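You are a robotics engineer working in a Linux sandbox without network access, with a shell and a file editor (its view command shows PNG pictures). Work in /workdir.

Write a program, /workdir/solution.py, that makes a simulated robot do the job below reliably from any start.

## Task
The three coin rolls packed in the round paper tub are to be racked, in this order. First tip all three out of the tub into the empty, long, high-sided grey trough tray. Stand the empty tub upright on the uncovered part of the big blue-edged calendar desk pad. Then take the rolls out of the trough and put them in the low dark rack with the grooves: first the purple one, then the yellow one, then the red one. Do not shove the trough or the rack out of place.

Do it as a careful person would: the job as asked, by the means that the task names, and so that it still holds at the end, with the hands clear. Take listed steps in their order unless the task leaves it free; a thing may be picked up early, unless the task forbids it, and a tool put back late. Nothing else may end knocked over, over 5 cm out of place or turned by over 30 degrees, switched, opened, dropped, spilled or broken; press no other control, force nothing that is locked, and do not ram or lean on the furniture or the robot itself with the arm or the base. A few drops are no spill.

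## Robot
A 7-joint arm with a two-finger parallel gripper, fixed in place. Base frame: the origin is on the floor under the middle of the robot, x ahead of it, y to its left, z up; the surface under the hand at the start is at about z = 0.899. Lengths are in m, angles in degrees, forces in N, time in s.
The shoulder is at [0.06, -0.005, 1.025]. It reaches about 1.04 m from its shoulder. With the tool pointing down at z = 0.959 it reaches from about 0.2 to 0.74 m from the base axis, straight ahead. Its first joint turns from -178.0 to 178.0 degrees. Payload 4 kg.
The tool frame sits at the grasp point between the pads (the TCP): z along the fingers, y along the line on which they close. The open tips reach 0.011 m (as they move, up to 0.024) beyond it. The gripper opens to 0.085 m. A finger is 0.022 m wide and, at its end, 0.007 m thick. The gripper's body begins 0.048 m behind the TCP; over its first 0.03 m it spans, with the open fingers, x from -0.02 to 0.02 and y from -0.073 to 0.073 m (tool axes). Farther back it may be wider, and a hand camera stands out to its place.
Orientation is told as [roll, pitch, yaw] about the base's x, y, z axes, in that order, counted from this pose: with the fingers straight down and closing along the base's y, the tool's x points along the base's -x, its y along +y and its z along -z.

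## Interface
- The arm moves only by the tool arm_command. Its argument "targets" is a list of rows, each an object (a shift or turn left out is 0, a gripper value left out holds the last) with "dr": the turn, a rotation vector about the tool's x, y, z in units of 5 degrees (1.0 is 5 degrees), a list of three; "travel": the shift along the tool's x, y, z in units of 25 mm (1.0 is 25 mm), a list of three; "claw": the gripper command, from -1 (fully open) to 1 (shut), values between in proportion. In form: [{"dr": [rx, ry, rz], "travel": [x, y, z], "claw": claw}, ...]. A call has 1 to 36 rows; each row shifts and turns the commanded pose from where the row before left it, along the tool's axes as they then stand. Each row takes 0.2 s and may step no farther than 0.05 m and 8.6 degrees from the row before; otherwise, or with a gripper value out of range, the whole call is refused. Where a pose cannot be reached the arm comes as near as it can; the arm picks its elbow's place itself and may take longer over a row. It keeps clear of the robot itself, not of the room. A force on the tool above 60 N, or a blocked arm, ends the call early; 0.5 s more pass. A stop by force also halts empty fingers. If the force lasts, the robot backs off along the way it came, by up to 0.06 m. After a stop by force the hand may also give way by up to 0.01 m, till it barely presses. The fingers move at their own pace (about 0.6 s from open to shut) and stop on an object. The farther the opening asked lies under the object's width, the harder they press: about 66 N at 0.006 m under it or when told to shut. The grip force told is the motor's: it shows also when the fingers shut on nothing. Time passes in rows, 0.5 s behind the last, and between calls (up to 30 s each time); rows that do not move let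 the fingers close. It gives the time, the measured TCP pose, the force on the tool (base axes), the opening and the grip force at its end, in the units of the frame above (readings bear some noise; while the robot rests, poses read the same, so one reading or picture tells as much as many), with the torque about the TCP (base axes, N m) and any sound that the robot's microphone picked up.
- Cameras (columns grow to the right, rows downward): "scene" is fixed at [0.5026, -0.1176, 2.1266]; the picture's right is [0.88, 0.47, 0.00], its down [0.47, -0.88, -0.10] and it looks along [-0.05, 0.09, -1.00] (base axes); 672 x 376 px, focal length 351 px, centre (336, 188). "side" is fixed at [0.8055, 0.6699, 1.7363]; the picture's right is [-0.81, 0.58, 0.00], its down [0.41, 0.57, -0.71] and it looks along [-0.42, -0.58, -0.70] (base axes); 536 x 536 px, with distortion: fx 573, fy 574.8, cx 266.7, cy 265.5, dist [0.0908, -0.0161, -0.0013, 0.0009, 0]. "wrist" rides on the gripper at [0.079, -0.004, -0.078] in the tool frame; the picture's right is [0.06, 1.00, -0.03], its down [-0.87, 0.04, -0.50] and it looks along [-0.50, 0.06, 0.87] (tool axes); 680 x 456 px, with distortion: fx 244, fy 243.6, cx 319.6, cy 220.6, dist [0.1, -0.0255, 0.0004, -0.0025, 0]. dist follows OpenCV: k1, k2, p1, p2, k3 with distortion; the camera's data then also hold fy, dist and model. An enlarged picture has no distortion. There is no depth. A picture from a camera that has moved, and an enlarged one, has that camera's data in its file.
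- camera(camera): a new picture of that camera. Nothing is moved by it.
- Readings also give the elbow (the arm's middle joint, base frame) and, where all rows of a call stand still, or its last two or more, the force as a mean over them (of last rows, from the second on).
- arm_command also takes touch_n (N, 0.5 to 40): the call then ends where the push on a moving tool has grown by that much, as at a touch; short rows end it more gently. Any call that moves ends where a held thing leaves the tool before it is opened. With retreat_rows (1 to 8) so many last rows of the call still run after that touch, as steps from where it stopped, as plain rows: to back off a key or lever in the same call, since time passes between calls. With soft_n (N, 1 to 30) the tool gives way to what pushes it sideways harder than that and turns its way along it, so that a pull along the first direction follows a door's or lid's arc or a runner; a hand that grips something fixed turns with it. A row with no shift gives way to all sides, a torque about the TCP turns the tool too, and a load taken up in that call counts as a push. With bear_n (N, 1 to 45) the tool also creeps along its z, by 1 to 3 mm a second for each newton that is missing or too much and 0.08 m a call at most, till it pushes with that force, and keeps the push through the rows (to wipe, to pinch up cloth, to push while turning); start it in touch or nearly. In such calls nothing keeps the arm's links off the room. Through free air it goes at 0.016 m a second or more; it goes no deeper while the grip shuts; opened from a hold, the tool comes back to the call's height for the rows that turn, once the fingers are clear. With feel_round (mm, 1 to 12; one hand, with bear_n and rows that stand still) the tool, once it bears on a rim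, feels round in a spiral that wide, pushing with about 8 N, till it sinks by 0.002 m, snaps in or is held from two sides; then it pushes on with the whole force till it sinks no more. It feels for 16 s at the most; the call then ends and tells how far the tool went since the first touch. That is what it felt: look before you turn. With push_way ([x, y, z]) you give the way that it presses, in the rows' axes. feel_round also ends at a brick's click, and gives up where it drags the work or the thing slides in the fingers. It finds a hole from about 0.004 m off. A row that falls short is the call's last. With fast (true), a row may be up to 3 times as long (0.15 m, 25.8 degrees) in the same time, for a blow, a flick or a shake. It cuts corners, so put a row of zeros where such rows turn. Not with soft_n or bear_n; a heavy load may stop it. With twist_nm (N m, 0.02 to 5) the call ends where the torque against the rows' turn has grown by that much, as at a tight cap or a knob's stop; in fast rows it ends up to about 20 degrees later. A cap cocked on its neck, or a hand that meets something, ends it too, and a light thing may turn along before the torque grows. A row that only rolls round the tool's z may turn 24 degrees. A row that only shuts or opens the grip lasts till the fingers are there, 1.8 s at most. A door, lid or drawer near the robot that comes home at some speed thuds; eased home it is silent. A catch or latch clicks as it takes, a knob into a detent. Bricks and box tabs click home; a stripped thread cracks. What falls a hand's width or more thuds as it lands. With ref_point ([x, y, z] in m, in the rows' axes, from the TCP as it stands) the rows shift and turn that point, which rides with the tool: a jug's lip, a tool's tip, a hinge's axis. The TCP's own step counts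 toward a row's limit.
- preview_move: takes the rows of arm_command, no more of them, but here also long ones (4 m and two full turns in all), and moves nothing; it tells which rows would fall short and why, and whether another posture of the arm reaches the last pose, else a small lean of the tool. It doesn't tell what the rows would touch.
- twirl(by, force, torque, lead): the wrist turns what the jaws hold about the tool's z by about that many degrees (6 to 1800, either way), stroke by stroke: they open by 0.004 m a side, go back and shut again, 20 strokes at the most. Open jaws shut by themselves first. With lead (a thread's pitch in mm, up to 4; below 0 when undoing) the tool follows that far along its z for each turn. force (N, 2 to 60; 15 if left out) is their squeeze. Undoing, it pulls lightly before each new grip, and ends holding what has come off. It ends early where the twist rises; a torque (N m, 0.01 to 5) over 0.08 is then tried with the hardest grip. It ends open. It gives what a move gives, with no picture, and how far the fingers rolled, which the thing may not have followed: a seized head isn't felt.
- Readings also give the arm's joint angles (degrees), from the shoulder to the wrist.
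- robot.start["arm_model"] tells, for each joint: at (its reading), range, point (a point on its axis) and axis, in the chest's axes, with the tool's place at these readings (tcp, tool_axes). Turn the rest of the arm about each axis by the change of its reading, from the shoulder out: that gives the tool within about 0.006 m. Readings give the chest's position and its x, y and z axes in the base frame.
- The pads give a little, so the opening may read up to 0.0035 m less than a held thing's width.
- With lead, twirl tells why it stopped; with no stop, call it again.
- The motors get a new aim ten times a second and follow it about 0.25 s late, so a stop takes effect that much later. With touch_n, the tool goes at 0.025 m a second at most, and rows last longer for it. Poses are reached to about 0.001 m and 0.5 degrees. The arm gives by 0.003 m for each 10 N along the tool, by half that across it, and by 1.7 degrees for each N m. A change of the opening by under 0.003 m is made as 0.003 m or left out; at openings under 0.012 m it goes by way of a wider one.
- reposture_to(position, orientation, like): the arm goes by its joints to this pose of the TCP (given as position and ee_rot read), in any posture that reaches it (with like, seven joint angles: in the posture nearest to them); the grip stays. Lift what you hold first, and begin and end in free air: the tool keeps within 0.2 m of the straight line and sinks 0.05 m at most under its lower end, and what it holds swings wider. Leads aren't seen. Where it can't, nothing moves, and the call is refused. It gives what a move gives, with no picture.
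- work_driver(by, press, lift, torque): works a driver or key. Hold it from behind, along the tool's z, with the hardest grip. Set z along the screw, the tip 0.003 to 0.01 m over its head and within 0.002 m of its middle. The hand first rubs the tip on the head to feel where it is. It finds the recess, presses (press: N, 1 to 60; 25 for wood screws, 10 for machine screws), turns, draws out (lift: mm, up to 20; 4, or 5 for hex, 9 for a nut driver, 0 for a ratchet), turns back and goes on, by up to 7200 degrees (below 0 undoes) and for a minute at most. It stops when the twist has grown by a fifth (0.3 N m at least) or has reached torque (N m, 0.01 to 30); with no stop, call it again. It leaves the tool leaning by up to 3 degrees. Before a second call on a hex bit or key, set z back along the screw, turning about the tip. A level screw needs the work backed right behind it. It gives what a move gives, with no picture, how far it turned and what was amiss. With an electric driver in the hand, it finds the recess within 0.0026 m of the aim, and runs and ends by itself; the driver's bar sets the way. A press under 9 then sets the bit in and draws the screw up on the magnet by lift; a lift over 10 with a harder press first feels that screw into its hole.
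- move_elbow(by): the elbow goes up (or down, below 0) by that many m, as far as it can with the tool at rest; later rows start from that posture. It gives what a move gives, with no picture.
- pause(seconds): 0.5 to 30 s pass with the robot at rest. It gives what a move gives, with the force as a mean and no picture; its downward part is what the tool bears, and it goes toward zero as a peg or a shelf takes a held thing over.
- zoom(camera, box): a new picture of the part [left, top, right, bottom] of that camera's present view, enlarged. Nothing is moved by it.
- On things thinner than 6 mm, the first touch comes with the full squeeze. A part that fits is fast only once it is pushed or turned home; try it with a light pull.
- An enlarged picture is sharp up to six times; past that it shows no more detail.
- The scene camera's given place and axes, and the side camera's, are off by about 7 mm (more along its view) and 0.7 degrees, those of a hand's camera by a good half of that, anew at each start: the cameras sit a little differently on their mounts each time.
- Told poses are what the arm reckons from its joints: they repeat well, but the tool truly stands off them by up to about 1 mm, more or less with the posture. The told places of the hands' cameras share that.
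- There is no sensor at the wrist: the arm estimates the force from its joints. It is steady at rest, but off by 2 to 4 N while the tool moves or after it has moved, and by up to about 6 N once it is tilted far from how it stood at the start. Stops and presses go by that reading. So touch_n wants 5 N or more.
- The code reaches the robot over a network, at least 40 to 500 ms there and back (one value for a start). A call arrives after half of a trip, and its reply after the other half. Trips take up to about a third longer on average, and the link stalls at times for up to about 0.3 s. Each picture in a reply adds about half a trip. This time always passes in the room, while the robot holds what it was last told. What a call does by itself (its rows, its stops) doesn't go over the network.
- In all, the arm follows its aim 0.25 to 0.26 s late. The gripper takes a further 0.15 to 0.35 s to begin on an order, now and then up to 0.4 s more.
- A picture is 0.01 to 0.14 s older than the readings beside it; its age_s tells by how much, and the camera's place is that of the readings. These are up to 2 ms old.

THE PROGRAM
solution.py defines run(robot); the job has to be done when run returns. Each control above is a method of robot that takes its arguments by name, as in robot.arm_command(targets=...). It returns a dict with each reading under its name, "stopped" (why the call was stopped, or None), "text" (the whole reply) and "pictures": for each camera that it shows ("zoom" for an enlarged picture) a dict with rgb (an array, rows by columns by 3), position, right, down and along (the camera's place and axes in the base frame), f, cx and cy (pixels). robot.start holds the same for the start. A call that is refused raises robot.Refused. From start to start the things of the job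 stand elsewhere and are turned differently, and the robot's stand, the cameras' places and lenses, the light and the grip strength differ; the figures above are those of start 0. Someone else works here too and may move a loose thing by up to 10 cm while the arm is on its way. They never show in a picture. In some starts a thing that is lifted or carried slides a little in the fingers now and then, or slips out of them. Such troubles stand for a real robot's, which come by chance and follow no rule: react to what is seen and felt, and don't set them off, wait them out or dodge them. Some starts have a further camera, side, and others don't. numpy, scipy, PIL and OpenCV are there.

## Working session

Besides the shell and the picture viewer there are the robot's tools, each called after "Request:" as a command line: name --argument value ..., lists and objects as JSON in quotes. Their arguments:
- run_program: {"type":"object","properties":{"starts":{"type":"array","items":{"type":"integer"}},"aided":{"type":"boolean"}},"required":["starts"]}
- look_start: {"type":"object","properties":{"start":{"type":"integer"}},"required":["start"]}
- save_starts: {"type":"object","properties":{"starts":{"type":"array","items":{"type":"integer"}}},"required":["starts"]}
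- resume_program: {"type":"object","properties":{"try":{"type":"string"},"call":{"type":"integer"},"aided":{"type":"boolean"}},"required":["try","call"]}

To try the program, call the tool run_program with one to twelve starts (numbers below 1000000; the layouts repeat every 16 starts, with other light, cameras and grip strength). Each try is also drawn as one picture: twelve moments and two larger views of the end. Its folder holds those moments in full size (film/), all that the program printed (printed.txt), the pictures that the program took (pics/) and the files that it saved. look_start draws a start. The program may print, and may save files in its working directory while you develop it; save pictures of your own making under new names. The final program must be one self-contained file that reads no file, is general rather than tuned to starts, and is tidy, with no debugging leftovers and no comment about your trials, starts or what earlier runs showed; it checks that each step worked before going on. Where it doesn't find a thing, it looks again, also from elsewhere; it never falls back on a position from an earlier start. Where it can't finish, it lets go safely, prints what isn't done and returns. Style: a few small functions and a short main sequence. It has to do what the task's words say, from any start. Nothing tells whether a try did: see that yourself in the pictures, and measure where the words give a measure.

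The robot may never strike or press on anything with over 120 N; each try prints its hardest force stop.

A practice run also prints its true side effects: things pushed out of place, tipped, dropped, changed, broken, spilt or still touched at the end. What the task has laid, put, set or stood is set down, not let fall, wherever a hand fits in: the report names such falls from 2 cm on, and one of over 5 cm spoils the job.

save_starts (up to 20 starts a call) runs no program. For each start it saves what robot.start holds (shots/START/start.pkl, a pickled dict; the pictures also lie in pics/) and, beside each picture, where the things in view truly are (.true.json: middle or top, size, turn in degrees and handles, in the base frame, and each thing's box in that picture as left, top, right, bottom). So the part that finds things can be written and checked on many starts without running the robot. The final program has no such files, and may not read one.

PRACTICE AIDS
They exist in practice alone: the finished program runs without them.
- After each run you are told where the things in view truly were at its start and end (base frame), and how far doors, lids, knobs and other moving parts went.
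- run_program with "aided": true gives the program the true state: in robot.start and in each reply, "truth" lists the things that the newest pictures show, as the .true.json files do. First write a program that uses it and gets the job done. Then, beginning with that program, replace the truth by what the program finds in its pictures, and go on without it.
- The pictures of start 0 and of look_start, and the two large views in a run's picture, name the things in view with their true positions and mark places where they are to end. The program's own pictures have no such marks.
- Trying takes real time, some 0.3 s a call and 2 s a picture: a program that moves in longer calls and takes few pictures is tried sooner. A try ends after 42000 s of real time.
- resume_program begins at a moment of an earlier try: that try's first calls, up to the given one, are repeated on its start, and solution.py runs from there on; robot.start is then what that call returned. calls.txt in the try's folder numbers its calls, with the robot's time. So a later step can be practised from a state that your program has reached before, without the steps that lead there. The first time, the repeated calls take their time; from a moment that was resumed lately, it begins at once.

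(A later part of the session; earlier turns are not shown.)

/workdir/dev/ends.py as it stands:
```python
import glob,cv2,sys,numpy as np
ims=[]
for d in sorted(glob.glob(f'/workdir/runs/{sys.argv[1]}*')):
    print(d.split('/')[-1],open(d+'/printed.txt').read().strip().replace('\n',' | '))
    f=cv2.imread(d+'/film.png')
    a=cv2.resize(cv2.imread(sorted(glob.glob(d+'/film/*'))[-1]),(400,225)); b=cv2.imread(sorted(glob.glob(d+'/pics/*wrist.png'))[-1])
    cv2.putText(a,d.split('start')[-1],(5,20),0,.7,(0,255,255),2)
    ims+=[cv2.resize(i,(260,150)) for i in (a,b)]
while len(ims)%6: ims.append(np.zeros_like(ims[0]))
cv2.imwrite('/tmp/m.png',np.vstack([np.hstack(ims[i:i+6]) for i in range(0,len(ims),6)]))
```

Request:
run_program --starts '[944012,944013,944014,944015,944017,944021,944026,944028,944029,944030,944031,944046]'

```text
start 944012: the program ran to its end; ended at 432 s after 224 calls; force stops 0; side effects: none; picture: runs/076_start944012/film.png
truly, at the start (base frame, m): paper tub middle [0.495, 0.183, 0.935], turned -68.0 degrees; narrow tray middle [0.42, -0.083, 0.925], turned 91.0 degrees; desk pad top [0.482, 0.368, 0.903], turned -86.0 degrees; two euro coin roll middle [0.508, 0.189, 0.917], turned 112.0 degrees; coin roll tray middle [0.503, -0.555, 0.909], turned -75.0 degrees; one euro coin roll middle [0.479, 0.176, 0.916], turned 108.0 degrees; five cent coin roll middle [0.493, 0.173, 0.937], turned 129.0 degrees
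truly, at the end (base frame, m): paper tub middle [0.492, 0.384, 0.938], turned -131.0 degrees; narrow tray middle [0.419, -0.087, 0.925], turned 91.0 degrees; desk pad top [0.482, 0.368, 0.903], turned -86.0 degrees; two euro coin roll middle [0.487, -0.496, 0.917], turned 15.0 degrees; coin roll tray middle [0.503, -0.555, 0.909], turned -75.0 degrees; one euro coin roll middle [0.498, -0.535, 0.916], turned -165.0 degrees; five cent coin roll middle [0.509, -0.567, 0.915], turned -165.0 degrees; receipt pad middle [0.686, -0.547, 0.903], turned -62.0 degrees; desk bell middle [0.668, -0.697, 0.926], turned -86.0 degrees; rubber stamp middle [0.806, -0.583, 0.939], turned -78.0 degrees; ten euro banknote middle [0.66, -0.281, 0.905], its own corners [[0.6, -0.32, 0.904], [0.727, -0.308, 0.904], [0.72, -0.242, 0.904], [0.594, -0.253, 0.904]], 100% lying open; ink pad middle [0.798, -0.699, 0.908], turned -86.0 degrees; plus key middle [0.624, -0.216, 0.92], slid to -0.0 (shut 0.0, open 0.002); minus key middle [0.65, -0.214, 0.92], slid to -0.0 (shut 0.0, open 0.002); banknote tray middle [0.733, -0.276, 0.907], turned -86.0 degrees; equals key middle [0.622, -0.188, 0.92], slid to -0.0 (shut 0.0, open 0.002)
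truly, parts that move: pay out key slides from 0 (shut) to 2 (open) mm: -0 at the start, -0 to -0 on the way, -0 at the end; plus five key slides from 0 (shut) to 2 (open) mm: -0 at the start, -0 to -0 on the way, -0 at the end; ok key slides from 0 (shut) to 2 (open) mm: -0 at the start, -0 to -0 on the way, -0 at the end; plus ten key slides from 0 (shut) to 2 (open) mm: -0 at the start, -0 to -0 on the way, -0 at the end; zero key slides from 0 (shut) to 2 (open) mm: -0 at the start, -0 to -0 on the way, -0 at the end; comma key slides from 0 (shut) to 2 (open) mm: -0 at the start, -0 to -0 on the way, -0 at the end; one key slides from 0 (shut) to 2 (open) mm: -0 at the start, -0 to -0 on the way, -0 at the end; equals key slides from 0 (shut) to 2 (open) mm: -0 at the start, -0 to -0 on the way, -0 at the end
The tub seems to have slid in the fingers.

start 944013: the program ran to its end; ended at 312 s after 198 calls; force stops 0; side effects: none; picture: runs/076_start944013/film.png
truly, at the start (base frame, m): paper tub middle [0.447, 0.193, 0.931], turned -99.0 degrees; narrow tray middle [0.439, -0.038, 0.921], turned 1.0 degrees; desk pad top [0.442, 0.385, 0.899], turned -87.0 degrees; two euro coin roll middle [0.461, 0.191, 0.913], turned -99.0 degrees; coin roll tray middle [0.444, -0.43, 0.905], turned 80.0 degrees; one euro coin roll middle [0.43, 0.196, 0.912], turned 77.0 degrees; five cent coin roll middle [0.444, 0.194, 0.93], turned -100.0 degrees; pay out key middle [0.588, 0.16, 0.93], slid to -0.0 (shut 0.0, open 0.002); ok key middle [0.591, 0.108, 0.93], slid to -0.0 (shut 0.0, open 0.002); plus five key middle [0.626, 0.162, 0.93], slid to -0.0 (shut 0.0, open 0.002); plus ten key middle [0.629, 0.11, 0.93], slid to -0.0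 (shut 0.0, open 0.002); player card middle [0.581, -0.009, 0.944], turned -87.0 degrees; player card middle [0.617, -0.007, 0.944], turned -87.0 degrees; card terminal middle [0.658, 0.138, 0.924], turned -87.0 degrees; player card middle [0.653, -0.005, 0.944], turned -87.0 degrees; player card middle [0.689, -0.003, 0.944], turned -87.0 degrees
truly, at the end (base frame, m): paper tub middle [0.464, 0.392, 0.934], turned -121.0 degrees; narrow tray middle [0.439, -0.039, 0.921], turned 1.0 degrees; desk pad top [0.442, 0.385, 0.899], turned -87.0 degrees; two euro coin roll middle [0.445, -0.412, 0.914], turned 170.0 degrees; coin roll tray middle [0.444, -0.43, 0.905], turned 80.0 degrees; one euro coin roll middle [0.433, -0.487, 0.913], turned -10.0 degrees; five cent coin roll middle [0.438, -0.453, 0.912], turned 170.0 degrees; ten euro banknote middle [0.616, -0.264, 0.901], its own corners [[0.556, -0.303, 0.901], [0.683, -0.292, 0.901], [0.677, -0.226, 0.901], [0.55, -0.236, 0.901]], 100% lying open; plus key middle [0.581, -0.199, 0.916], slid to -0.0 (shut 0.0, open 0.002); receipt pad middle [0.663, -0.516, 0.899], turned -103.0 degrees; minus key middle [0.607, -0.198, 0.916], slid to -0.0 (shut 0.0, open 0.002); equals key middle [0.579, -0.171, 0.916], slid to -0.0 (shut 0.0, open 0.002); three key middle [0.605, -0.17, 0.916], slid to -0.0 (shut 0.0, open 0.002); times key middle [0.632, -0.196, 0.916], slid to -0.0 (shut 0.0, open 0.002); comma key middle [0.577, -0.144, 0.916], slid to -0.0 (shut 0.0, open 0.002); banknote tray middle [0.689, -0.26, 0.903], turned -87.0 degrees
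truly, parts that move: pay out key slides from 0 (shut) to 2 (open) mm: -0 at the start, -0 to -0 on the way, -0 at the end; ok key slides from 0 (shut) to 2 (open) mm: -0 at the start, -0 to -0 on the way, -0 at the end; plus five key slides from 0 (shut) to 2 (open) mm: -0 at the start, -0 to -0 on the way, -0 at the end; plus ten key slides from 0 (shut) to 2 (open) mm: -0 at the start, -0 to -0 on the way, -0 at the end; zero key slides from 0 (shut) to 2 (open) mm: -0 at the start, -0 to -0 on the way, -0 at the end; comma key slides from 0 (shut) to 2 (open) mm: -0 at the start, -0 to -0 on the way, -0 at the end; one key slides from 0 (shut) to 2 (open) mm: -0 at the start, -0 to -0 on the way, -0 at the end; equals key slides from 0 (shut) to 2 (open) mm: -0 at the start, -0 to -0 on the way, -0 at the end

start 944014: the program ran to its end; ended at 299 s after 197 calls; force stops 0; side effects: none; picture: runs/076_start944014/film.png
truly, at the start (base frame, m): paper tub middle [0.499, 0.083, 0.934], turned -85.0 degrees; narrow tray middle [0.394, -0.066, 0.924], turned 65.0 degrees; desk pad top [0.506, 0.265, 0.902], turned -96.0 degrees; two euro coin roll middle [0.513, 0.084, 0.916], turned 95.0 degrees; coin roll tray middle [0.321, -0.401, 0.908], turned 91.0 degrees; one euro coin roll middle [0.486, 0.082, 0.915], turned 95.0 degrees; five cent coin roll middle [0.497, 0.082, 0.934], turned -85.0 degrees; ok key middle [0.609, -0.033, 0.933], slid to -0.0 (shut 0.0, open 0.002); pay out key middle [0.614, 0.018, 0.933], slid to -0.0 (shut 0.0, open 0.002); player card middle [0.588, -0.158, 0.947], turned -93.0 degrees; plus ten key middle [0.646, -0.037, 0.933], slid to -0.0 (shut 0.0, open 0.002); player card middle [0.624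, -0.16, 0.947], turned -93.0 degrees; plus five key middle [0.652, 0.015, 0.933], slid to -0.0 (shut 0.0, open 0.002); player card middle [0.66, -0.162, 0.947], turned -93.0 degrees; zero key middle [0.557, -0.251, 0.919], slid to -0.0 (shut 0.0, open 0.002); card terminal middle [0.679, -0.014, 0.927], turned -96.0 degrees
truly, at the end (base frame, m): paper tub middle [0.546, 0.29, 0.937], turned -126.0 degrees; narrow tray middle [0.391, -0.07, 0.924], turned 65.0 degrees; desk pad top [0.506, 0.265, 0.902], turned -96.0 degrees; two euro coin roll middle [0.319, -0.387, 0.917], turned 2.0 degrees; coin roll tray middle [0.322, -0.402, 0.908], turned 91.0 degrees; one euro coin roll middle [0.319, -0.418, 0.916], turned 1.0 degrees; five cent coin roll middle [0.321, -0.341, 0.915], turned -179.0 degrees; plus key middle [0.549, -0.335, 0.919], slid to -0.0 (shut 0.0, open 0.002); equals key middle [0.552, -0.307, 0.919], slid to -0.0 (shut 0.0, open 0.002); comma key middle [0.555, -0.279, 0.919], slid to -0.0 (shut 0.0, open 0.002); ten euro banknote middle [0.574, -0.405, 0.904], its own corners [[0.508, -0.433, 0.904], [0.635, -0.443, 0.904], [0.64, -0.376, 0.904], [0.513, -0.367, 0.904]], 100% lying open; minus key middle [0.575, -0.337, 0.919], slid to -0.0 (shut 0.0, open 0.002); three key middle [0.578, -0.31, 0.919], slid to -0.0 (shut 0.0, open 0.002); zero key middle [0.557, -0.251, 0.919], slid to -0.0 (shut 0.0, open 0.002); receipt pad middle [0.501, -0.631, 0.902], turned -117.0 degrees; two key middle [0.58, -0.282, 0.919], slid to -0.0 (shut 0.0, open 0.002)
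truly, parts that move: ok key slides from 0 (shut) to 2 (open) mm: -0 at the start, -0 to -0 on the way, -0 at the end; pay out key slides from 0 (shut) to 2 (open) mm: -0 at the start, -0 to -0 on the way, -0 at the end; plus ten key slides from 0 (shut) to 2 (open) mm: -0 at the start, -0 to -0 on the way, -0 at the end; plus five key slides from 0 (shut) to 2 (open) mm: -0 at the start, -0 to -0 on the way, -0 at the end; zero key slides from 0 (shut) to 2 (open) mm: -0 at the start, -0 to -0 on the way, -0 at the end; comma key slides from 0 (shut) to 2 (open) mm: -0 at the start, -0 to -0 on the way, -0 at the end; one key slides from 0 (shut) to 2 (open) mm: -0 at the start, -0 to -0 on the way, -0 at the end; equals key slides from 0 (shut) to 2 (open) mm: -0 at the start, -0 to -0 on the way, -0 at the end

start 944015: the program ran to its end; ended at 313 s after 246 calls; force stops 0; side effects: none; picture: runs/076_start944015/film.png
truly, at the start (base frame, m): paper tub middle [0.546, 0.17, 0.925], turned -103.0 degrees; narrow tray middle [0.486, -0.051, 0.915], turned 3.0 degrees; desk pad top [0.55, 0.35, 0.894], turned -94.0 degrees; two euro coin roll middle [0.558, 0.167, 0.907], turned 82.0 degrees; coin roll tray middle [0.416, -0.442, 0.9], turned 109.0 degrees; one euro coin roll middle [0.528, 0.172, 0.906], turned 84.0 degrees; five cent coin roll middle [0.541, 0.173, 0.925], turned -97.0 degrees; player card middle [0.648, -0.043, 0.938], turned -101.0 degrees; zero key middle [0.615, -0.164, 0.91], slid to -0.0 (shut 0.0, open 0.002); comma key middle [0.613, -0.192, 0.91], slid to -0.0 (shut 0.0, open 0.002); equals key middle [0.611, -0.22, 0.91], slid to -0.0 (shut 0.0, open 0.002); player card middle [0.683, -0.05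, 0.938], turned -101.0 degrees; one key middle [0.641, -0.166, 0.91], slid to -0.0 (shut 0.0, open 0.002); two key middle [0.639, -0.194, 0.91], slid to -0.0 (shut 0.0, open 0.002); plus key middle [0.609, -0.248, 0.91], slid to -0.0 (shut 0.0, open 0.002); three key middle [0.637, -0.222, 0.91], slid to -0.0 (shut 0.0, open 0.002)
truly, at the end (base frame, m): paper tub middle [0.554, 0.37, 0.928], turned -134.0 degrees; narrow tray middle [0.486, -0.051, 0.915], turned 3.0 degrees; desk pad top [0.55, 0.35, 0.894], turned -94.0 degrees; two euro coin roll middle [0.41, -0.426, 0.908], turned 19.0 degrees; coin roll tray middle [0.416, -0.443, 0.9], turned 109.0 degrees; one euro coin roll middle [0.432, -0.497, 0.907], turned 19.0 degrees; five cent coin roll middle [0.425, -0.466, 0.906], turned 19.0 degrees; receipt pad middle [0.634, -0.542, 0.894], turned -49.0 degrees; ten euro banknote middle [0.636, -0.317, 0.895], its own corners [[0.571, -0.348, 0.895], [0.698, -0.354, 0.895], [0.701, -0.287, 0.895], [0.574, -0.281, 0.895]], 100% lying open; plus key middle [0.609, -0.248, 0.91], slid to -0.0 (shut 0.0, open 0.002); desk bell middle [0.586, -0.731, 0.916], turned -94.0 degrees; minus key middle [0.635, -0.25, 0.91], slid to -0.0 (shut 0.0, open 0.002); equals key middle [0.611, -0.22, 0.91], slid to -0.0 (shut 0.0, open 0.002); three key middle [0.637, -0.222, 0.91], slid to -0.0 (shut 0.0, open 0.002); times key middle [0.661, -0.252, 0.91], slid to -0.0 (shut 0.0, open 0.002); comma key middle [0.613, -0.192, 0.91], slid to -0.0 (shut 0.0, open 0.002)
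truly, parts that move: zero key slides from 0 (shut) to 2 (open) mm: -0 at the start, -0 to -0 on the way, -0 at the end; comma key slides from 0 (shut) to 2 (open) mm: -0 at the start, -0 to -0 on the way, -0 at the end; equals key slides from 0 (shut) to 2 (open) mm: -0 at the start, -0 to -0 on the way, -0 at the end; one key slides from 0 (shut) to 2 (open) mm: -0 at the start, -0 to -0 on the way, -0 at the end; two key slides from 0 (shut) to 2 (open) mm: -0 at the start, -0 to -0 on the way, -0 at the end; plus key slides from 0 (shut) to 2 (open) mm: -0 at the start, -0 to -0 on the way, -0 at the end; three key slides from 0 (shut) to 2 (open) mm: -0 at the start, -0 to -0 on the way, -0 at the end; pay out key slides from 0 (shut) to 2 (open) mm: -0 at the start, -0 to -0 on the way, -0 at the end
What the hand held slipped out at 190 s.

start 944017: the program ran to its end; ended at 300 s after 219 calls; force stops 0; side effects: none; picture: runs/076_start944017/film.png
truly, at the start (base frame, m): paper tub middle [0.531, 0.15, 0.933], turned -77.0 degrees; narrow tray middle [0.468, -0.068, 0.922], turned -7.0 degrees; desk pad top [0.536, 0.336, 0.901], turned -94.0 degrees; two euro coin roll middle [0.545, 0.153, 0.915], turned 103.0 degrees; coin roll tray middle [0.393, -0.59, 0.907], turned 98.0 degrees; one euro coin roll middle [0.518, 0.147, 0.914], turned 103.0 degrees; five cent coin roll middle [0.53, 0.15, 0.933], turned -77.0 degrees; pay out key middle [0.65, 0.092, 0.931], slid to -0.0 (shut 0.0, open 0.002); ok key middle [0.646, 0.041, 0.931], slid to -0.0 (shut 0.0, open 0.002); plus five key middle [0.688, 0.089, 0.931], slid to -0.0 (shut 0.0, open 0.002); plus ten key middle [0.683, 0.038, 0.931], slid to -0.0 (shut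 0.0, open 0.002); player card middle [0.601, -0.083, 0.946], turned -88.0 degrees; player card middle [0.637, -0.082, 0.946], turned -88.0 degrees; card terminal middle [0.715, 0.061, 0.926], turned -94.0 degrees; player card middle [0.673, -0.081, 0.946], turned -88.0 degrees; player card middle [0.709, -0.079, 0.946], turned -88.0 degrees
truly, at the end (base frame, m): paper tub middle [0.568, 0.352, 0.936], turned -127.0 degrees; narrow tray middle [0.468, -0.068, 0.922], turned -7.0 degrees; desk pad top [0.536, 0.336, 0.901], turned -94.0 degrees; two euro coin roll middle [0.386, -0.528, 0.915], turned 7.0 degrees; coin roll tray middle [0.392, -0.583, 0.907], turned 98.0 degrees; one euro coin roll middle [0.388, -0.562, 0.914], turned 8.0 degrees; five cent coin roll middle [0.397, -0.607, 0.913], turned -172.0 degrees; desk bell middle [0.567, -0.745, 0.923], turned -94.0 degrees; receipt pad middle [0.607, -0.565, 0.901], turned -109.0 degrees; ink pad middle [0.696, -0.765, 0.906], turned -94.0 degrees; rubber stamp middle [0.72, -0.651, 0.937], turned -86.0 degrees; ten euro banknote middle [0.619, -0.332, 0.903], its own corners [[0.554, -0.362, 0.902], [0.681, -0.368, 0.902], [0.685, -0.301, 0.902], [0.558, -0.295, 0.902]], 100% lying open; plus key middle [0.593, -0.262, 0.917], slid to -0.0 (shut 0.0, open 0.002)
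truly, parts that move: pay out key slides from 0 (shut) to 2 (open) mm: -0 at the start, -0 to -0 on the way, -0 at the end; ok key slides from 0 (shut) to 2 (open) mm: -0 at the start, -0 to -0 on the way, -0 at the end; plus five key slides from 0 (shut) to 2 (open) mm: -0 at the start, -0 to -0 on the way, -0 at the end; plus ten key slides from 0 (shut) to 2 (open) mm: -0 at the start, -0 to -0 on the way, -0 at the end; zero key slides from 0 (shut) to 2 (open) mm: -0 at the start, -0 to -0 on the way, -0 at the end; comma key slides from 0 (shut) to 2 (open) mm: -0 at the start, -0 to -0 on the way, -0 at the end; one key slides from 0 (shut) to 2 (open) mm: -0 at the start, -0 to -0 on the way, -0 at the end; equals key slides from 0 (shut) to 2 (open) mm: -0 at the start, -0 to -0 on the way, -0 at the end

start 944021: the program ran to its end; ended at 281 s after 194 calls; force stops 0; side effects: none; picture: runs/076_start944021/film.png
truly, at the start (base frame, m): paper tub middle [0.499, 0.175, 0.93], turned -83.0 degrees; narrow tray middle [0.398, -0.088, 0.92], turned -177.0 degrees; desk pad top [0.501, 0.358, 0.898], turned -93.0 degrees; two euro coin roll middle [0.513, 0.173, 0.912], turned 95.0 degrees; coin roll tray middle [0.405, -0.419, 0.904], turned -102.0 degrees; one euro coin roll middle [0.486, 0.173, 0.911], turned 97.0 degrees; five cent coin roll middle [0.495, 0.177, 0.932], turned 90.0 degrees; plus key middle [0.557, -0.229, 0.915], slid to -0.0 (shut 0.0, open 0.002); equals key middle [0.56, -0.201, 0.915], slid to -0.0 (shut 0.0, open 0.002); comma key middle [0.563, -0.173, 0.915], slid to -0.0 (shut 0.0, open 0.002); zero key middle [0.566, -0.145, 0.915], slid to -0.0 (shut 0.0, open 0.002); minus key middle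 [0.583, -0.232, 0.915], slid to -0.0 (shut 0.0, open 0.002); three key middle [0.586, -0.204, 0.915], slid to -0.0 (shut 0.0, open 0.002); two key middle [0.589, -0.176, 0.915], slid to -0.0 (shut 0.0, open 0.002); one key middle [0.592, -0.148, 0.915], slid to -0.0 (shut 0.0, open 0.002); times key middle [0.609, -0.235, 0.915], slid to -0.0 (shut 0.0, open 0.002)
truly, at the end (base frame, m): paper tub middle [0.515, 0.361, 0.933], turned -125.0 degrees; narrow tray middle [0.398, -0.089, 0.92], turned -177.0 degrees; desk pad top [0.501, 0.358, 0.898], turned -93.0 degrees; two euro coin roll middle [0.408, -0.403, 0.913], turned -12.0 degrees; coin roll tray middle [0.405, -0.42, 0.904], turned -102.0 degrees; one euro coin roll middle [0.402, -0.432, 0.912], turned -12.0 degrees; five cent coin roll middle [0.417, -0.361, 0.911], turned -12.0 degrees; plus key middle [0.557, -0.229, 0.915], slid to -0.0 (shut 0.0, open 0.002); ten euro banknote middle [0.6, -0.307, 0.9], its own corners [[0.535, -0.339, 0.9], [0.662, -0.342, 0.9], [0.664, -0.275, 0.9], [0.537, -0.272, 0.9]], 100% lying open; minus key middle [0.583, -0.232, 0.915], slid to -0.0 (shut 0.0, open 0.002); equals key middle [0.56, -0.201, 0.915], slid to -0.0 (shut 0.0, open 0.002); three key middle [0.586, -0.204, 0.915], slid to -0.0 (shut 0.0, open 0.002); times key middle [0.609, -0.235, 0.915], slid to -0.0 (shut 0.0, open 0.002); comma key middle [0.563, -0.173, 0.915], slid to -0.0 (shut 0.0, open 0.002); receipt pad middle [0.593, -0.6, 0.898], turned -139.0 degrees; six key middle [0.612, -0.207, 0.915], slid to -0.0 (shut 0.0, open 0.002)
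truly, parts that move: plus key slides from 0 (shut) to 2 (open) mm: -0 at the start, -0 to -0 on the way, -0 at the end; equals key slides from 0 (shut) to 2 (open) mm: -0 at the start, -0 to -0 on the way, -0 at the end; comma key slides from 0 (shut) to 2 (open) mm: -0 at the start, -0 to -0 on the way, -0 at the end; zero key slides from 0 (shut) to 2 (open) mm: -0 at the start, -0 to -0 on the way, -0 at the end; minus key slides from 0 (shut) to 2 (open) mm: -0 at the start, -0 to -0 on the way, -0 at the end; three key slides from 0 (shut) to 2 (open) mm: -0 at the start, -0 to -0 on the way, -0 at the end; two key slides from 0 (shut) to 2 (open) mm: -0 at the start, -0 to -0 on the way, -0 at the end; one key slides from 0 (shut) to 2 (open) mm: -0 at the start, -0 to -0 on the way, -0 at the end

start 944026: the program ran to its end; ended at 355 s after 195 calls; force stops 0; side effects: none; picture: runs/076_start944026/film.png
truly, at the start (base frame, m): paper tub middle [0.452, 0.166, 0.943], turned -73.0 degrees; narrow tray middle [0.393, -0.018, 0.933], turned 100.0 degrees; desk pad top [0.446, 0.344, 0.912], turned -85.0 degrees; two euro coin roll middle [0.465, 0.17, 0.925], turned 107.0 degrees; coin roll tray middle [0.486, -0.384, 0.918], turned -81.0 degrees; one euro coin roll middle [0.438, 0.161, 0.924], turned 107.0 degrees; five cent coin roll middle [0.45, 0.165, 0.943], turned -73.0 degrees; ok key middle [0.604, 0.072, 0.942], slid to -0.0 (shut 0.0, open 0.002); player card middle [0.598, -0.045, 0.956], turned -85.0 degrees; pay out key middle [0.599, 0.123, 0.942], slid to -0.0 (shut 0.0, open 0.002); player card middle [0.634, -0.042, 0.956], turned -85.0 degrees; plus ten key middle [0.642, 0.075, 0.942], slid to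 -0.0 (shut 0.0, open 0.002); plus five key middle [0.637, 0.127, 0.942], slid to -0.0 (shut 0.0, open 0.002); player card middle [0.67, -0.039, 0.956], turned -85.0 degrees; card terminal middle [0.669, 0.104, 0.937], turned -85.0 degrees; zero key middle [0.605, -0.149, 0.928], slid to -0.0 (shut 0.0, open 0.002)
truly, at the end (base frame, m): paper tub middle [0.42, 0.354, 0.946], turned -123.0 degrees; narrow tray middle [0.393, -0.02, 0.933], turned 100.0 degrees; desk pad top [0.446, 0.344, 0.912], turned -85.0 degrees; two euro coin roll middle [0.481, -0.366, 0.925], turned 9.0 degrees; coin roll tray middle [0.486, -0.384, 0.918], turned -81.0 degrees; one euro coin roll middle [0.476, -0.331, 0.925], turned 10.0 degrees; five cent coin roll middle [0.489, -0.398, 0.924], turned -170.0 degrees; ten euro banknote middle [0.642, -0.299, 0.913], its own corners [[0.583, -0.34, 0.913], [0.709, -0.325, 0.913], [0.701, -0.259, 0.913], [0.575, -0.274, 0.913]], 100% lying open; plus key middle [0.615, -0.232, 0.928], slid to -0.0 (shut 0.0, open 0.002); equals key middle [0.612, -0.204, 0.928], slid to -0.0 (shut 0.0, open 0.002); minus key middle [0.641, -0.229, 0.928], slid to -0.0 (shut 0.0, open 0.002); comma key middle [0.609, -0.177, 0.928], slid to -0.0 (shut 0.0, open 0.002); three key middle [0.638, -0.201, 0.928], slid to -0.0 (shut 0.0, open 0.002); times key middle [0.667, -0.226, 0.928], slid to -0.0 (shut 0.0, open 0.002); two key middle [0.635, -0.174, 0.928], slid to -0.0 (shut 0.0, open 0.002); zero key middle [0.605, -0.149, 0.928], slid to -0.0 (shut 0.0, open 0.002)
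truly, parts that move: ok key slides from 0 (shut) to 2 (open) mm: -0 at the start, -0 to -0 on the way, -0 at the end; pay out key slides from 0 (shut) to 2 (open) mm: -0 at the start, -0 to -0 on the way, -0 at the end; plus ten key slides from 0 (shut) to 2 (open) mm: -0 at the start, -0 to -0 on the way, -0 at the end; plus five key slides from 0 (shut) to 2 (open) mm: -0 at the start, -0 to -0 on the way, -0 at the end; zero key slides from 0 (shut) to 2 (open) mm: -0 at the start, -0 to -0 on the way, -0 at the end; comma key slides from 0 (shut) to 2 (open) mm: -0 at the start, -0 to -0 on the way, -0 at the end; one key slides from 0 (shut) to 2 (open) mm: -0 at the start, -0 to -0 on the way, -0 at the end; plus key slides from 0 (shut) to 2 (open) mm: -0 at the start, -0 to -0 on the way, -0 at the end

start 944028: the program ran to its end; ended at 359 s after 194 calls; force stops 0; side effects: none; picture: runs/076_start944028/film.png
truly, at the start (base frame, m): paper tub middle [0.495, 0.183, 0.935], turned -68.0 degrees; narrow tray middle [0.42, -0.083, 0.925], turned 91.0 degrees; desk pad top [0.482, 0.368, 0.903], turned -86.0 degrees; two euro coin roll middle [0.508, 0.189, 0.917], turned 112.0 degrees; coin roll tray middle [0.503, -0.555, 0.909], turned -75.0 degrees; one euro coin roll middle [0.479, 0.176, 0.916], turned 108.0 degrees; five cent coin roll middle [0.492, 0.173, 0.937], turned 129.0 degrees; pay out key middle [0.629, 0.143, 0.934], slid to -0.0 (shut 0.0, open 0.002); ok key middle [0.633, 0.091, 0.934], slid to -0.0 (shut 0.0, open 0.002); plus five key middle [0.667, 0.146, 0.933], slid to -0.0 (shut 0.0, open 0.002); player card middle [0.621, -0.009, 0.948], turned -91.0 degrees; plus ten key middle [0.671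, 0.094, 0.934], slid to -0.0 (shut 0.0, open 0.002); player card middle [0.657, -0.01, 0.948], turned -91.0 degrees; card terminal middle [0.699, 0.122, 0.928], turned -86.0 degrees; player card middle [0.693, -0.011, 0.948], turned -91.0 degrees; card rack middle [0.691, -0.011, 0.913], turned -91.0 degrees
truly, at the end (base frame, m): paper tub middle [0.476, 0.392, 0.938], turned -137.0 degrees; narrow tray middle [0.42, -0.084, 0.925], turned 91.0 degrees; desk pad top [0.482, 0.368, 0.903], turned -86.0 degrees; two euro coin roll middle [0.488, -0.498, 0.918], turned 15.0 degrees; coin roll tray middle [0.501, -0.548, 0.909], turned -75.0 degrees; one euro coin roll middle [0.506, -0.568, 0.916], turned 15.0 degrees; five cent coin roll middle [0.498, -0.533, 0.915], turned -165.0 degrees; bell button middle [0.668, -0.697, 0.96], slid to -0.0 (shut 0.0, open 0.005); receipt pad middle [0.686, -0.547, 0.903], turned -62.0 degrees; desk bell middle [0.668, -0.697, 0.926], turned -86.0 degrees; ten euro banknote middle [0.66, -0.281, 0.905], its own corners [[0.6, -0.32, 0.904], [0.727, -0.308, 0.904], [0.72, -0.242, 0.904], [0.594, -0.253, 0.904]], 100% lying open; rubber stamp middle [0.806, -0.583, 0.939], turned -78.0 degrees; ink pad middle [0.798, -0.699, 0.908], turned -86.0 degrees; plus key middle [0.624, -0.216, 0.919], slid to -0.0 (shut 0.0, open 0.002); minus key middle [0.65, -0.214, 0.919], slid to -0.0 (shut 0.0, open 0.002); banknote tray middle [0.733, -0.276, 0.907], turned -86.0 degrees
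truly, parts that move: pay out key slides from 0 (shut) to 2 (open) mm: -0 at the start, -0 to -0 on the way, -0 at the end; ok key slides from 0 (shut) to 2 (open) mm: -0 at the start, -0 to -0 on the way, -0 at the end; plus five key slides from 0 (shut) to 2 (open) mm: -0 at the start, -0 to -0 on the way, -0 at the end; plus ten key slides from 0 (shut) to 2 (open) mm: -0 at the start, -0 to -0 on the way, -0 at the end; zero key slides from 0 (shut) to 2 (open) mm: -0 at the start, -0 to -0 on the way, -0 at the end; comma key slides from 0 (shut) to 2 (open) mm: -0 at the start, -0 to -0 on the way, -0 at the end; one key slides from 0 (shut) to 2 (open) mm: -0 at the start, -0 to -0 on the way, -0 at the end; equals key slides from 0 (shut) to 2 (open) mm: -0 at the start, -0 to -0 on the way, -0 at the end

start 944029: the program ran to its end; ended at 270 s after 194 calls; force stops 0; side effects: none; picture: runs/076_start944029/film.png
truly, at the start (base frame, m): paper tub middle [0.447, 0.193, 0.931], turned -99.0 degrees; narrow tray middle [0.439, -0.038, 0.921], turned 1.0 degrees; desk pad top [0.442, 0.385, 0.899], turned -87.0 degrees; two euro coin roll middle [0.462, 0.191, 0.913], turned -99.0 degrees; coin roll tray middle [0.444, -0.43, 0.905], turned 80.0 degrees; one euro coin roll middle [0.43, 0.196, 0.912], turned 77.0 degrees; five cent coin roll middle [0.444, 0.194, 0.929], turned -100.0 degrees; plus key middle [0.581, -0.199, 0.916], slid to -0.0 (shut 0.0, open 0.002); equals key middle [0.579, -0.171, 0.916], slid to -0.0 (shut 0.0, open 0.002); comma key middle [0.577, -0.144, 0.916], slid to -0.0 (shut 0.0, open 0.002); minus key middle [0.607, -0.198, 0.916], slid to -0.0 (shut 0.0, open 0.002); three key middle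 [0.605, -0.17, 0.916], slid to -0.0 (shut 0.0, open 0.002); zero key middle [0.576, -0.116, 0.916], slid to -0.0 (shut 0.0, open 0.002); two key middle [0.603, -0.142, 0.916], slid to -0.0 (shut 0.0, open 0.002); ten euro banknote middle [0.616, -0.264, 0.901], its own corners [[0.556, -0.303, 0.901], [0.683, -0.292, 0.901], [0.677, -0.226, 0.901], [0.55, -0.236, 0.901]], 100% lying open; times key middle [0.632, -0.196, 0.916], slid to -0.0 (shut 0.0, open 0.002)
truly, at the end (base frame, m): paper tub middle [0.476, 0.389, 0.934], turned -126.0 degrees; narrow tray middle [0.438, -0.04, 0.921], turned 0.0 degrees; desk pad top [0.442, 0.385, 0.899], turned -87.0 degrees; two euro coin roll middle [0.447, -0.407, 0.914], turned 170.0 degrees; coin roll tray middle [0.444, -0.43, 0.905], turned 80.0 degrees; one euro coin roll middle [0.434, -0.482, 0.913], turned -10.0 degrees; five cent coin roll middle [0.439, -0.448, 0.912], turned 170.0 degrees; ten euro banknote middle [0.616, -0.264, 0.901], its own corners [[0.556, -0.303, 0.901], [0.683, -0.292, 0.901], [0.677, -0.226, 0.901], [0.55, -0.236, 0.901]], 100% lying open; plus key middle [0.581, -0.199, 0.916], slid to -0.0 (shut 0.0, open 0.002); receipt pad middle [0.663, -0.516, 0.899], turned -103.0 degrees; minus key middle [0.607, -0.198, 0.916], slid to -0.0 (shut 0.0, open 0.002); equals key middle [0.579, -0.171, 0.916], slid to -0.0 (shut 0.0, open 0.002); three key middle [0.605, -0.17, 0.916], slid to -0.0 (shut 0.0, open 0.002); times key middle [0.632, -0.196, 0.916], slid to -0.0 (shut 0.0, open 0.002); comma key middle [0.577, -0.144, 0.916], slid to -0.0 (shut 0.0, open 0.002); bell button middle [0.621, -0.681, 0.956], slid to -0.0 (shut 0.0, open 0.005)
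truly, parts that move: plus key slides from 0 (shut) to 2 (open) mm: -0 at the start, -0 to -0 on the way, -0 at the end; equals key slides from 0 (shut) to 2 (open) mm: -0 at the start, -0 to -0 on the way, -0 at the end; comma key slides from 0 (shut) to 2 (open) mm: -0 at the start, -0 to -0 on the way, -0 at the end; minus key slides from 0 (shut) to 2 (open) mm: -0 at the start, -0 to -0 on the way, -0 at the end; three key slides from 0 (shut) to 2 (open) mm: -0 at the start, -0 to -0 on the way, -0 at the end; zero key slides from 0 (shut) to 2 (open) mm: -0 at the start, -0 to -0 on the way, -0 at the end; two key slides from 0 (shut) to 2 (open) mm: -0 at the start, -0 to -0 on the way, -0 at the end; times key slides from 0 (shut) to 2 (open) mm: -0 at the start, -0 to -0 on the way, -0 at the end

start 944030: the program ran to its end; ended at 352 s after 221 calls; force stops 0; side effects: none; picture: runs/076_start944030/film.png
truly, at the start (base frame, m): paper tub middle [0.499, 0.083, 0.934], turned -85.0 degrees; narrow tray middle [0.394, -0.066, 0.924], turned 65.0 degrees; desk pad top [0.506, 0.265, 0.902], turned -96.0 degrees; two euro coin roll middle [0.513, 0.084, 0.916], turned 95.0 degrees; coin roll tray middle [0.321, -0.401, 0.908], turned 91.0 degrees; one euro coin roll middle [0.486, 0.082, 0.915], turned 95.0 degrees; five cent coin roll middle [0.497, 0.082, 0.934], turned -85.0 degrees; pay out key middle [0.614, 0.018, 0.933], slid to -0.0 (shut 0.0, open 0.002); ok key middle [0.609, -0.033, 0.933], slid to -0.0 (shut 0.0, open 0.002); plus five key middle [0.652, 0.015, 0.933], slid to -0.0 (shut 0.0, open 0.002); plus ten key middle [0.646, -0.037, 0.933], slid to -0.0 (shut 0.0, open 0.002); card terminal middle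 [0.679, -0.014, 0.927], turned -96.0 degrees; desk pad middle [0.564, 0.435, 0.901], turned -96.0 degrees; player card middle [0.588, -0.158, 0.947], turned -93.0 degrees; mug middle [0.43, 0.538, 0.944], turned 123.0 degrees
truly, at the end (base frame, m): paper tub middle [0.542, 0.295, 0.937], turned -131.0 degrees; narrow tray middle [0.393, -0.068, 0.924], turned 65.0 degrees; desk pad top [0.506, 0.265, 0.902], turned -96.0 degrees; two euro coin roll middle [0.32, -0.383, 0.917], turned 1.0 degrees; coin roll tray middle [0.322, -0.403, 0.908], turned 91.0 degrees; one euro coin roll middle [0.321, -0.423, 0.916], turned 2.0 degrees; five cent coin roll middle [0.32, -0.354, 0.914], turned -180.0 degrees; plus key middle [0.549, -0.335, 0.919], slid to -0.0 (shut 0.0, open 0.002); equals key middle [0.552, -0.307, 0.919], slid to -0.0 (shut 0.0, open 0.002); comma key middle [0.555, -0.279, 0.919], slid to -0.0 (shut 0.0, open 0.002); ten euro banknote middle [0.574, -0.405, 0.904], its own corners [[0.508, -0.433, 0.904], [0.635, -0.443, 0.904], [0.64, -0.376, 0.904], [0.513, -0.367, 0.904]], 100% lying open; minus key middle [0.575, -0.337, 0.919], slid to -0.0 (shut 0.0, open 0.002); three key middle [0.578, -0.31, 0.919], slid to -0.0 (shut 0.0, open 0.002); zero key middle [0.557, -0.251, 0.919], slid to -0.0 (shut 0.0, open 0.002); two key middle [0.58, -0.282, 0.919], slid to -0.0 (shut 0.0, open 0.002); receipt pad middle [0.501, -0.631, 0.902], turned -117.0 degrees
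truly, parts that move: pay out key slides from 0 (shut) to 2 (open) mm: -0 at the start, -0 to -0 on the way, -0 at the end; ok key slides from 0 (shut) to 2 (open) mm: -0 at the start, -0 to -0 on the way, -0 at the end; plus five key slides from 0 (shut) to 2 (open) mm: -0 at the start, -0 to -0 on the way, -0 at the end; plus ten key slides from 0 (shut) to 2 (open) mm: -0 at the start, -0 to -0 on the way, -0 at the end; zero key slides from 0 (shut) to 2 (open) mm: -0 at the start, -0 to -0 on the way, -0 at the end; comma key slides from 0 (shut) to 2 (open) mm: -0 at the start, -0 to -0 on the way, -0 at the end; one key slides from 0 (shut) to 2 (open) mm: -0 at the start, -0 to -0 on the way, -0 at the end; equals key slides from 0 (shut) to 2 (open) mm: -0 at the start, -0 to -0 on the way, -0 at the end
What the hand held slipped out at 287 s.

start 944031: the program ran to its end; ended at 263 s after 195 calls; force stops 0; side effects: none; picture: runs/076_start944031/film.png
truly, at the start (base frame, m): paper tub middle [0.546, 0.17, 0.925], turned -103.0 degrees; narrow tray middle [0.486, -0.051, 0.915], turned 3.0 degrees; desk pad top [0.55, 0.35, 0.894], turned -94.0 degrees; two euro coin roll middle [0.565, 0.166, 0.908], turned -103.0 degrees; coin roll tray middle [0.416, -0.442, 0.9], turned 109.0 degrees; one euro coin roll middle [0.528, 0.172, 0.906], turned 86.0 degrees; five cent coin roll middle [0.546, 0.173, 0.92], turned -100.0 degrees
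truly, at the end (base frame, m): paper tub middle [0.576, 0.369, 0.928], turned -137.0 degrees; narrow tray middle [0.487, -0.053, 0.915], turned 3.0 degrees; desk pad top [0.55, 0.35, 0.894], turned -94.0 degrees; two euro coin roll middle [0.412, -0.43, 0.908], turned -161.0 degrees; coin roll tray middle [0.417, -0.443, 0.9], turned 109.0 degrees; one euro coin roll middle [0.437, -0.495, 0.907], turned 19.0 degrees; five cent coin roll middle [0.397, -0.389, 0.906], turned -161.0 degrees; receipt pad middle [0.634, -0.542, 0.894], turned -49.0 degrees; ten euro banknote middle [0.636, -0.318, 0.895], its own corners [[0.571, -0.348, 0.895], [0.698, -0.354, 0.895], [0.701, -0.287, 0.895], [0.574, -0.281, 0.895]], 100% lying open; plus key middle [0.609, -0.248, 0.91], slid to -0.0 (shut 0.0, open 0.002); bell button middle [0.586, -0.731, 0.95], slid to -0.0 (shut 0.0, open 0.005); minus key middle [0.635, -0.25, 0.91], slid to -0.0 (shut 0.0, open 0.002); equals key middle [0.611, -0.22, 0.91], slid to -0.0 (shut 0.0, open 0.002); desk bell middle [0.586, -0.731, 0.916], turned -94.0 degrees; three key middle [0.637, -0.222, 0.91], slid to -0.0 (shut 0.0, open 0.002); times key middle [0.661, -0.252, 0.91], slid to -0.0 (shut 0.0, open 0.002)
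truly, parts that move: pay out key slides from 0 (shut) to 2 (open) mm: -0 at the start, -0 to -0 on the way, -0 at the end; plus five key slides from 0 (shut) to 2 (open) mm: -0 at the start, -0 to -0 on the way, -0 at the end; ok key slides from 0 (shut) to 2 (open) mm: -0 at the start, -0 to -0 on the way, -0 at the end; plus ten key slides from 0 (shut) to 2 (open) mm: -0 at the start, -0 to -0 on the way, -0 at the end; zero key slides from 0 (shut) to 2 (open) mm: -0 at the start, -0 to -0 on the way, -0 at the end; comma key slides from 0 (shut) to 2 (open) mm: -0 at the start, -0 to -0 on the way, -0 at the end; one key slides from 0 (shut) to 2 (open) mm: -0 at the start, -0 to -0 on the way, -0 at the end; equals key slides from 0 (shut) to 2 (open) mm: -0 at the start, -0 to -0 on the way, -0 at the end

start 944046: the program ran to its end; ended at 400 s after 224 calls; force stops 0; side effects: none; picture: runs/076_start944046/film.png
truly, at the start (base frame, m): paper tub middle [0.499, 0.083, 0.934], turned -85.0 degrees; narrow tray middle [0.394, -0.066, 0.924], turned 65.0 degrees; desk pad top [0.506, 0.265, 0.902], turned -96.0 degrees; two euro coin roll middle [0.513, 0.084, 0.916], turned 95.0 degrees; coin roll tray middle [0.321, -0.401, 0.908], turned 91.0 degrees; one euro coin roll middle [0.486, 0.082, 0.915], turned 95.0 degrees; five cent coin roll middle [0.497, 0.082, 0.934], turned -85.0 degrees; pay out key middle [0.614, 0.018, 0.933], slid to -0.0 (shut 0.0, open 0.002); desk pad middle [0.564, 0.435, 0.901], turned -96.0 degrees; plus five key middle [0.652, 0.015, 0.933], slid to -0.0 (shut 0.0, open 0.002); ok key middle [0.609, -0.033, 0.933], slid to -0.0 (shut 0.0, open 0.002); mug middle [0.43, 0.538, 0.944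], turned 123.0 degrees; plus ten key middle [0.646, -0.037, 0.933], slid to -0.0 (shut 0.0, open 0.002)
truly, at the end (base frame, m): paper tub middle [0.54, 0.286, 0.937], turned -131.0 degrees; narrow tray middle [0.393, -0.068, 0.924], turned 65.0 degrees; desk pad top [0.506, 0.265, 0.902], turned -96.0 degrees; two euro coin roll middle [0.321, -0.383, 0.916], turned 1.0 degrees; coin roll tray middle [0.321, -0.401, 0.908], turned 91.0 degrees; one euro coin roll middle [0.321, -0.426, 0.916], turned 2.0 degrees; five cent coin roll middle [0.321, -0.344, 0.914], turned -178.0 degrees; plus key middle [0.549, -0.335, 0.919], slid to -0.0 (shut 0.0, open 0.002); equals key middle [0.552, -0.307, 0.919], slid to -0.0 (shut 0.0, open 0.002); ten euro banknote middle [0.574, -0.405, 0.904], its own corners [[0.508, -0.433, 0.904], [0.635, -0.443, 0.904], [0.64, -0.376, 0.904], [0.513, -0.367, 0.904]], 100% lying open; comma key middle [0.555, -0.279, 0.919], slid to -0.0 (shut 0.0, open 0.002); minus key middle [0.575, -0.337, 0.919], slid to -0.0 (shut 0.0, open 0.002); three key middle [0.578, -0.31, 0.919], slid to -0.0 (shut 0.0, open 0.002); receipt pad middle [0.501, -0.631, 0.902], turned -117.0 degrees; zero key middle [0.557, -0.251, 0.919], slid to -0.0 (shut 0.0, open 0.002); two key middle [0.58, -0.282, 0.919], slid to -0.0 (shut 0.0, open 0.002)
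truly, parts that move: pay out key slides from 0 (shut) to 2 (open) mm: -0 at the start, -0 to -0 on the way, -0 at the end; plus five key slides from 0 (shut) to 2 (open) mm: -0 at the start, -0 to -0 on the way, -0 at the end; ok key slides from 0 (shut) to 2 (open) mm: -0 at the start, -0 to -0 on the way, -0 at the end; plus ten key slides from 0 (shut) to 2 (open) mm: -0 at the start, -0 to -0 on the way, -0 at the end; zero key slides from 0 (shut) to 2 (open) mm: -0 at the start, -0 to -0 on the way, -0 at the end; comma key slides from 0 (shut) to 2 (open) mm: -0 at the start, -0 to -0 on the way, -0 at the end; one key slides from 0 (shut) to 2 (open) mm: -0 at the start, -0 to -0 on the way, -0 at the end; equals key slides from 0 (shut) to 2 (open) mm: -0 at the start, -0 to -0 on the way, -0 at the end
```

```bash
cd /workdir && python dev/ends.py 076 | tail -30
```

```text
076_start944012 The tub seems to have slid in the fingers.
076_start944013 
076_start944014 
076_start944015 What the hand held slipped out at 190 s.
076_start944017 
076_start944021 
076_start944026 
076_start944028 
076_start944029 
076_start944030 What the hand held slipped out at 287 s.
076_start944031 
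076_start944046 
```

View /tmp/m.png

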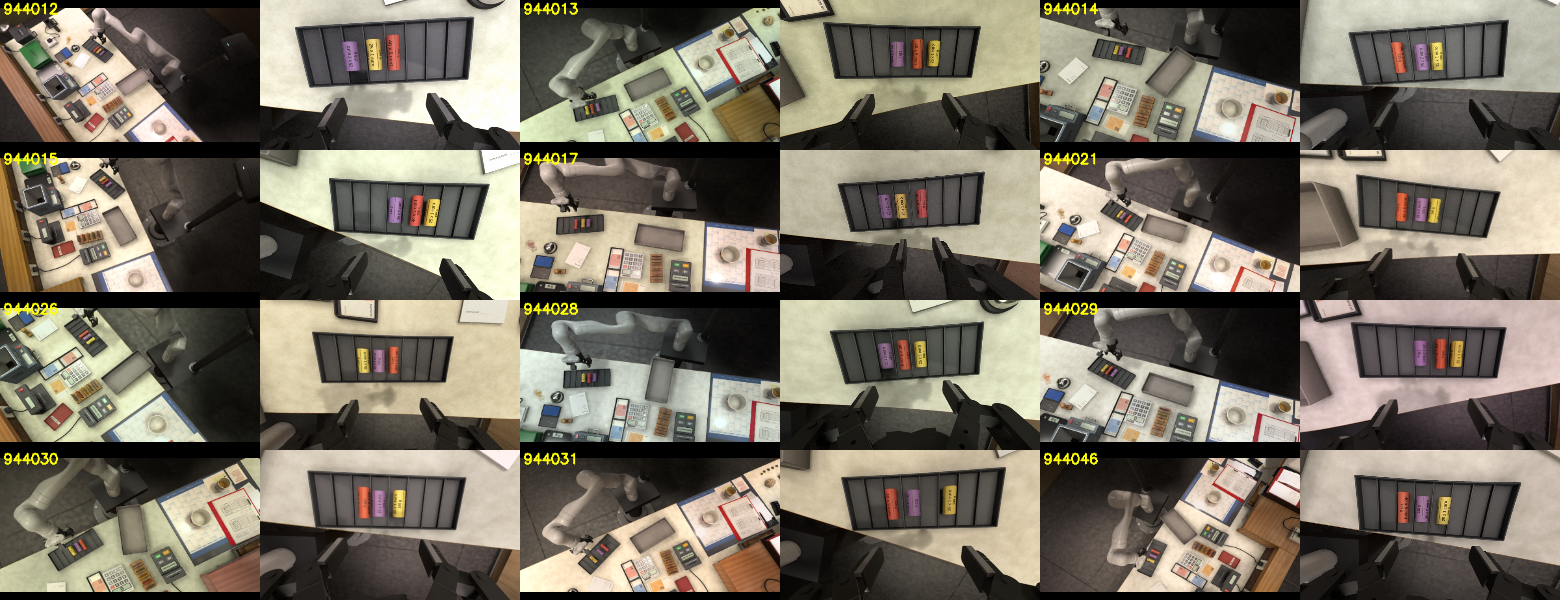

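```bash
cd /workdir && cmp solution.py dev/main_v17.py && echo unchanged; grep -nE "truth|open\(['\"]|imwrite|pickle|np\.(load|save)" solution.py; ls runs/076_start944015 ; head -5 runs/076_start944015/calls.txt | cut -c1-250; for p in "075_start944001 167" "076_start944015 190" "076_start944030 287"; do set -- $p; echo "== $1"; grep -n -i -B4 -A1 "left the tool" runs/$1/calls.txt | cut -c1-220; done
```

```text
unchanged
calls.txt
film
film.png
pics
printed.txt
solution.py
1 0.1 s camera
2 0.2 s preview_move
3 1.0 s arm_command
4 8.1 s reposture_to
5 8.2 s preview_move
== 075_start944001
== 076_start944015
== 076_start944030
```

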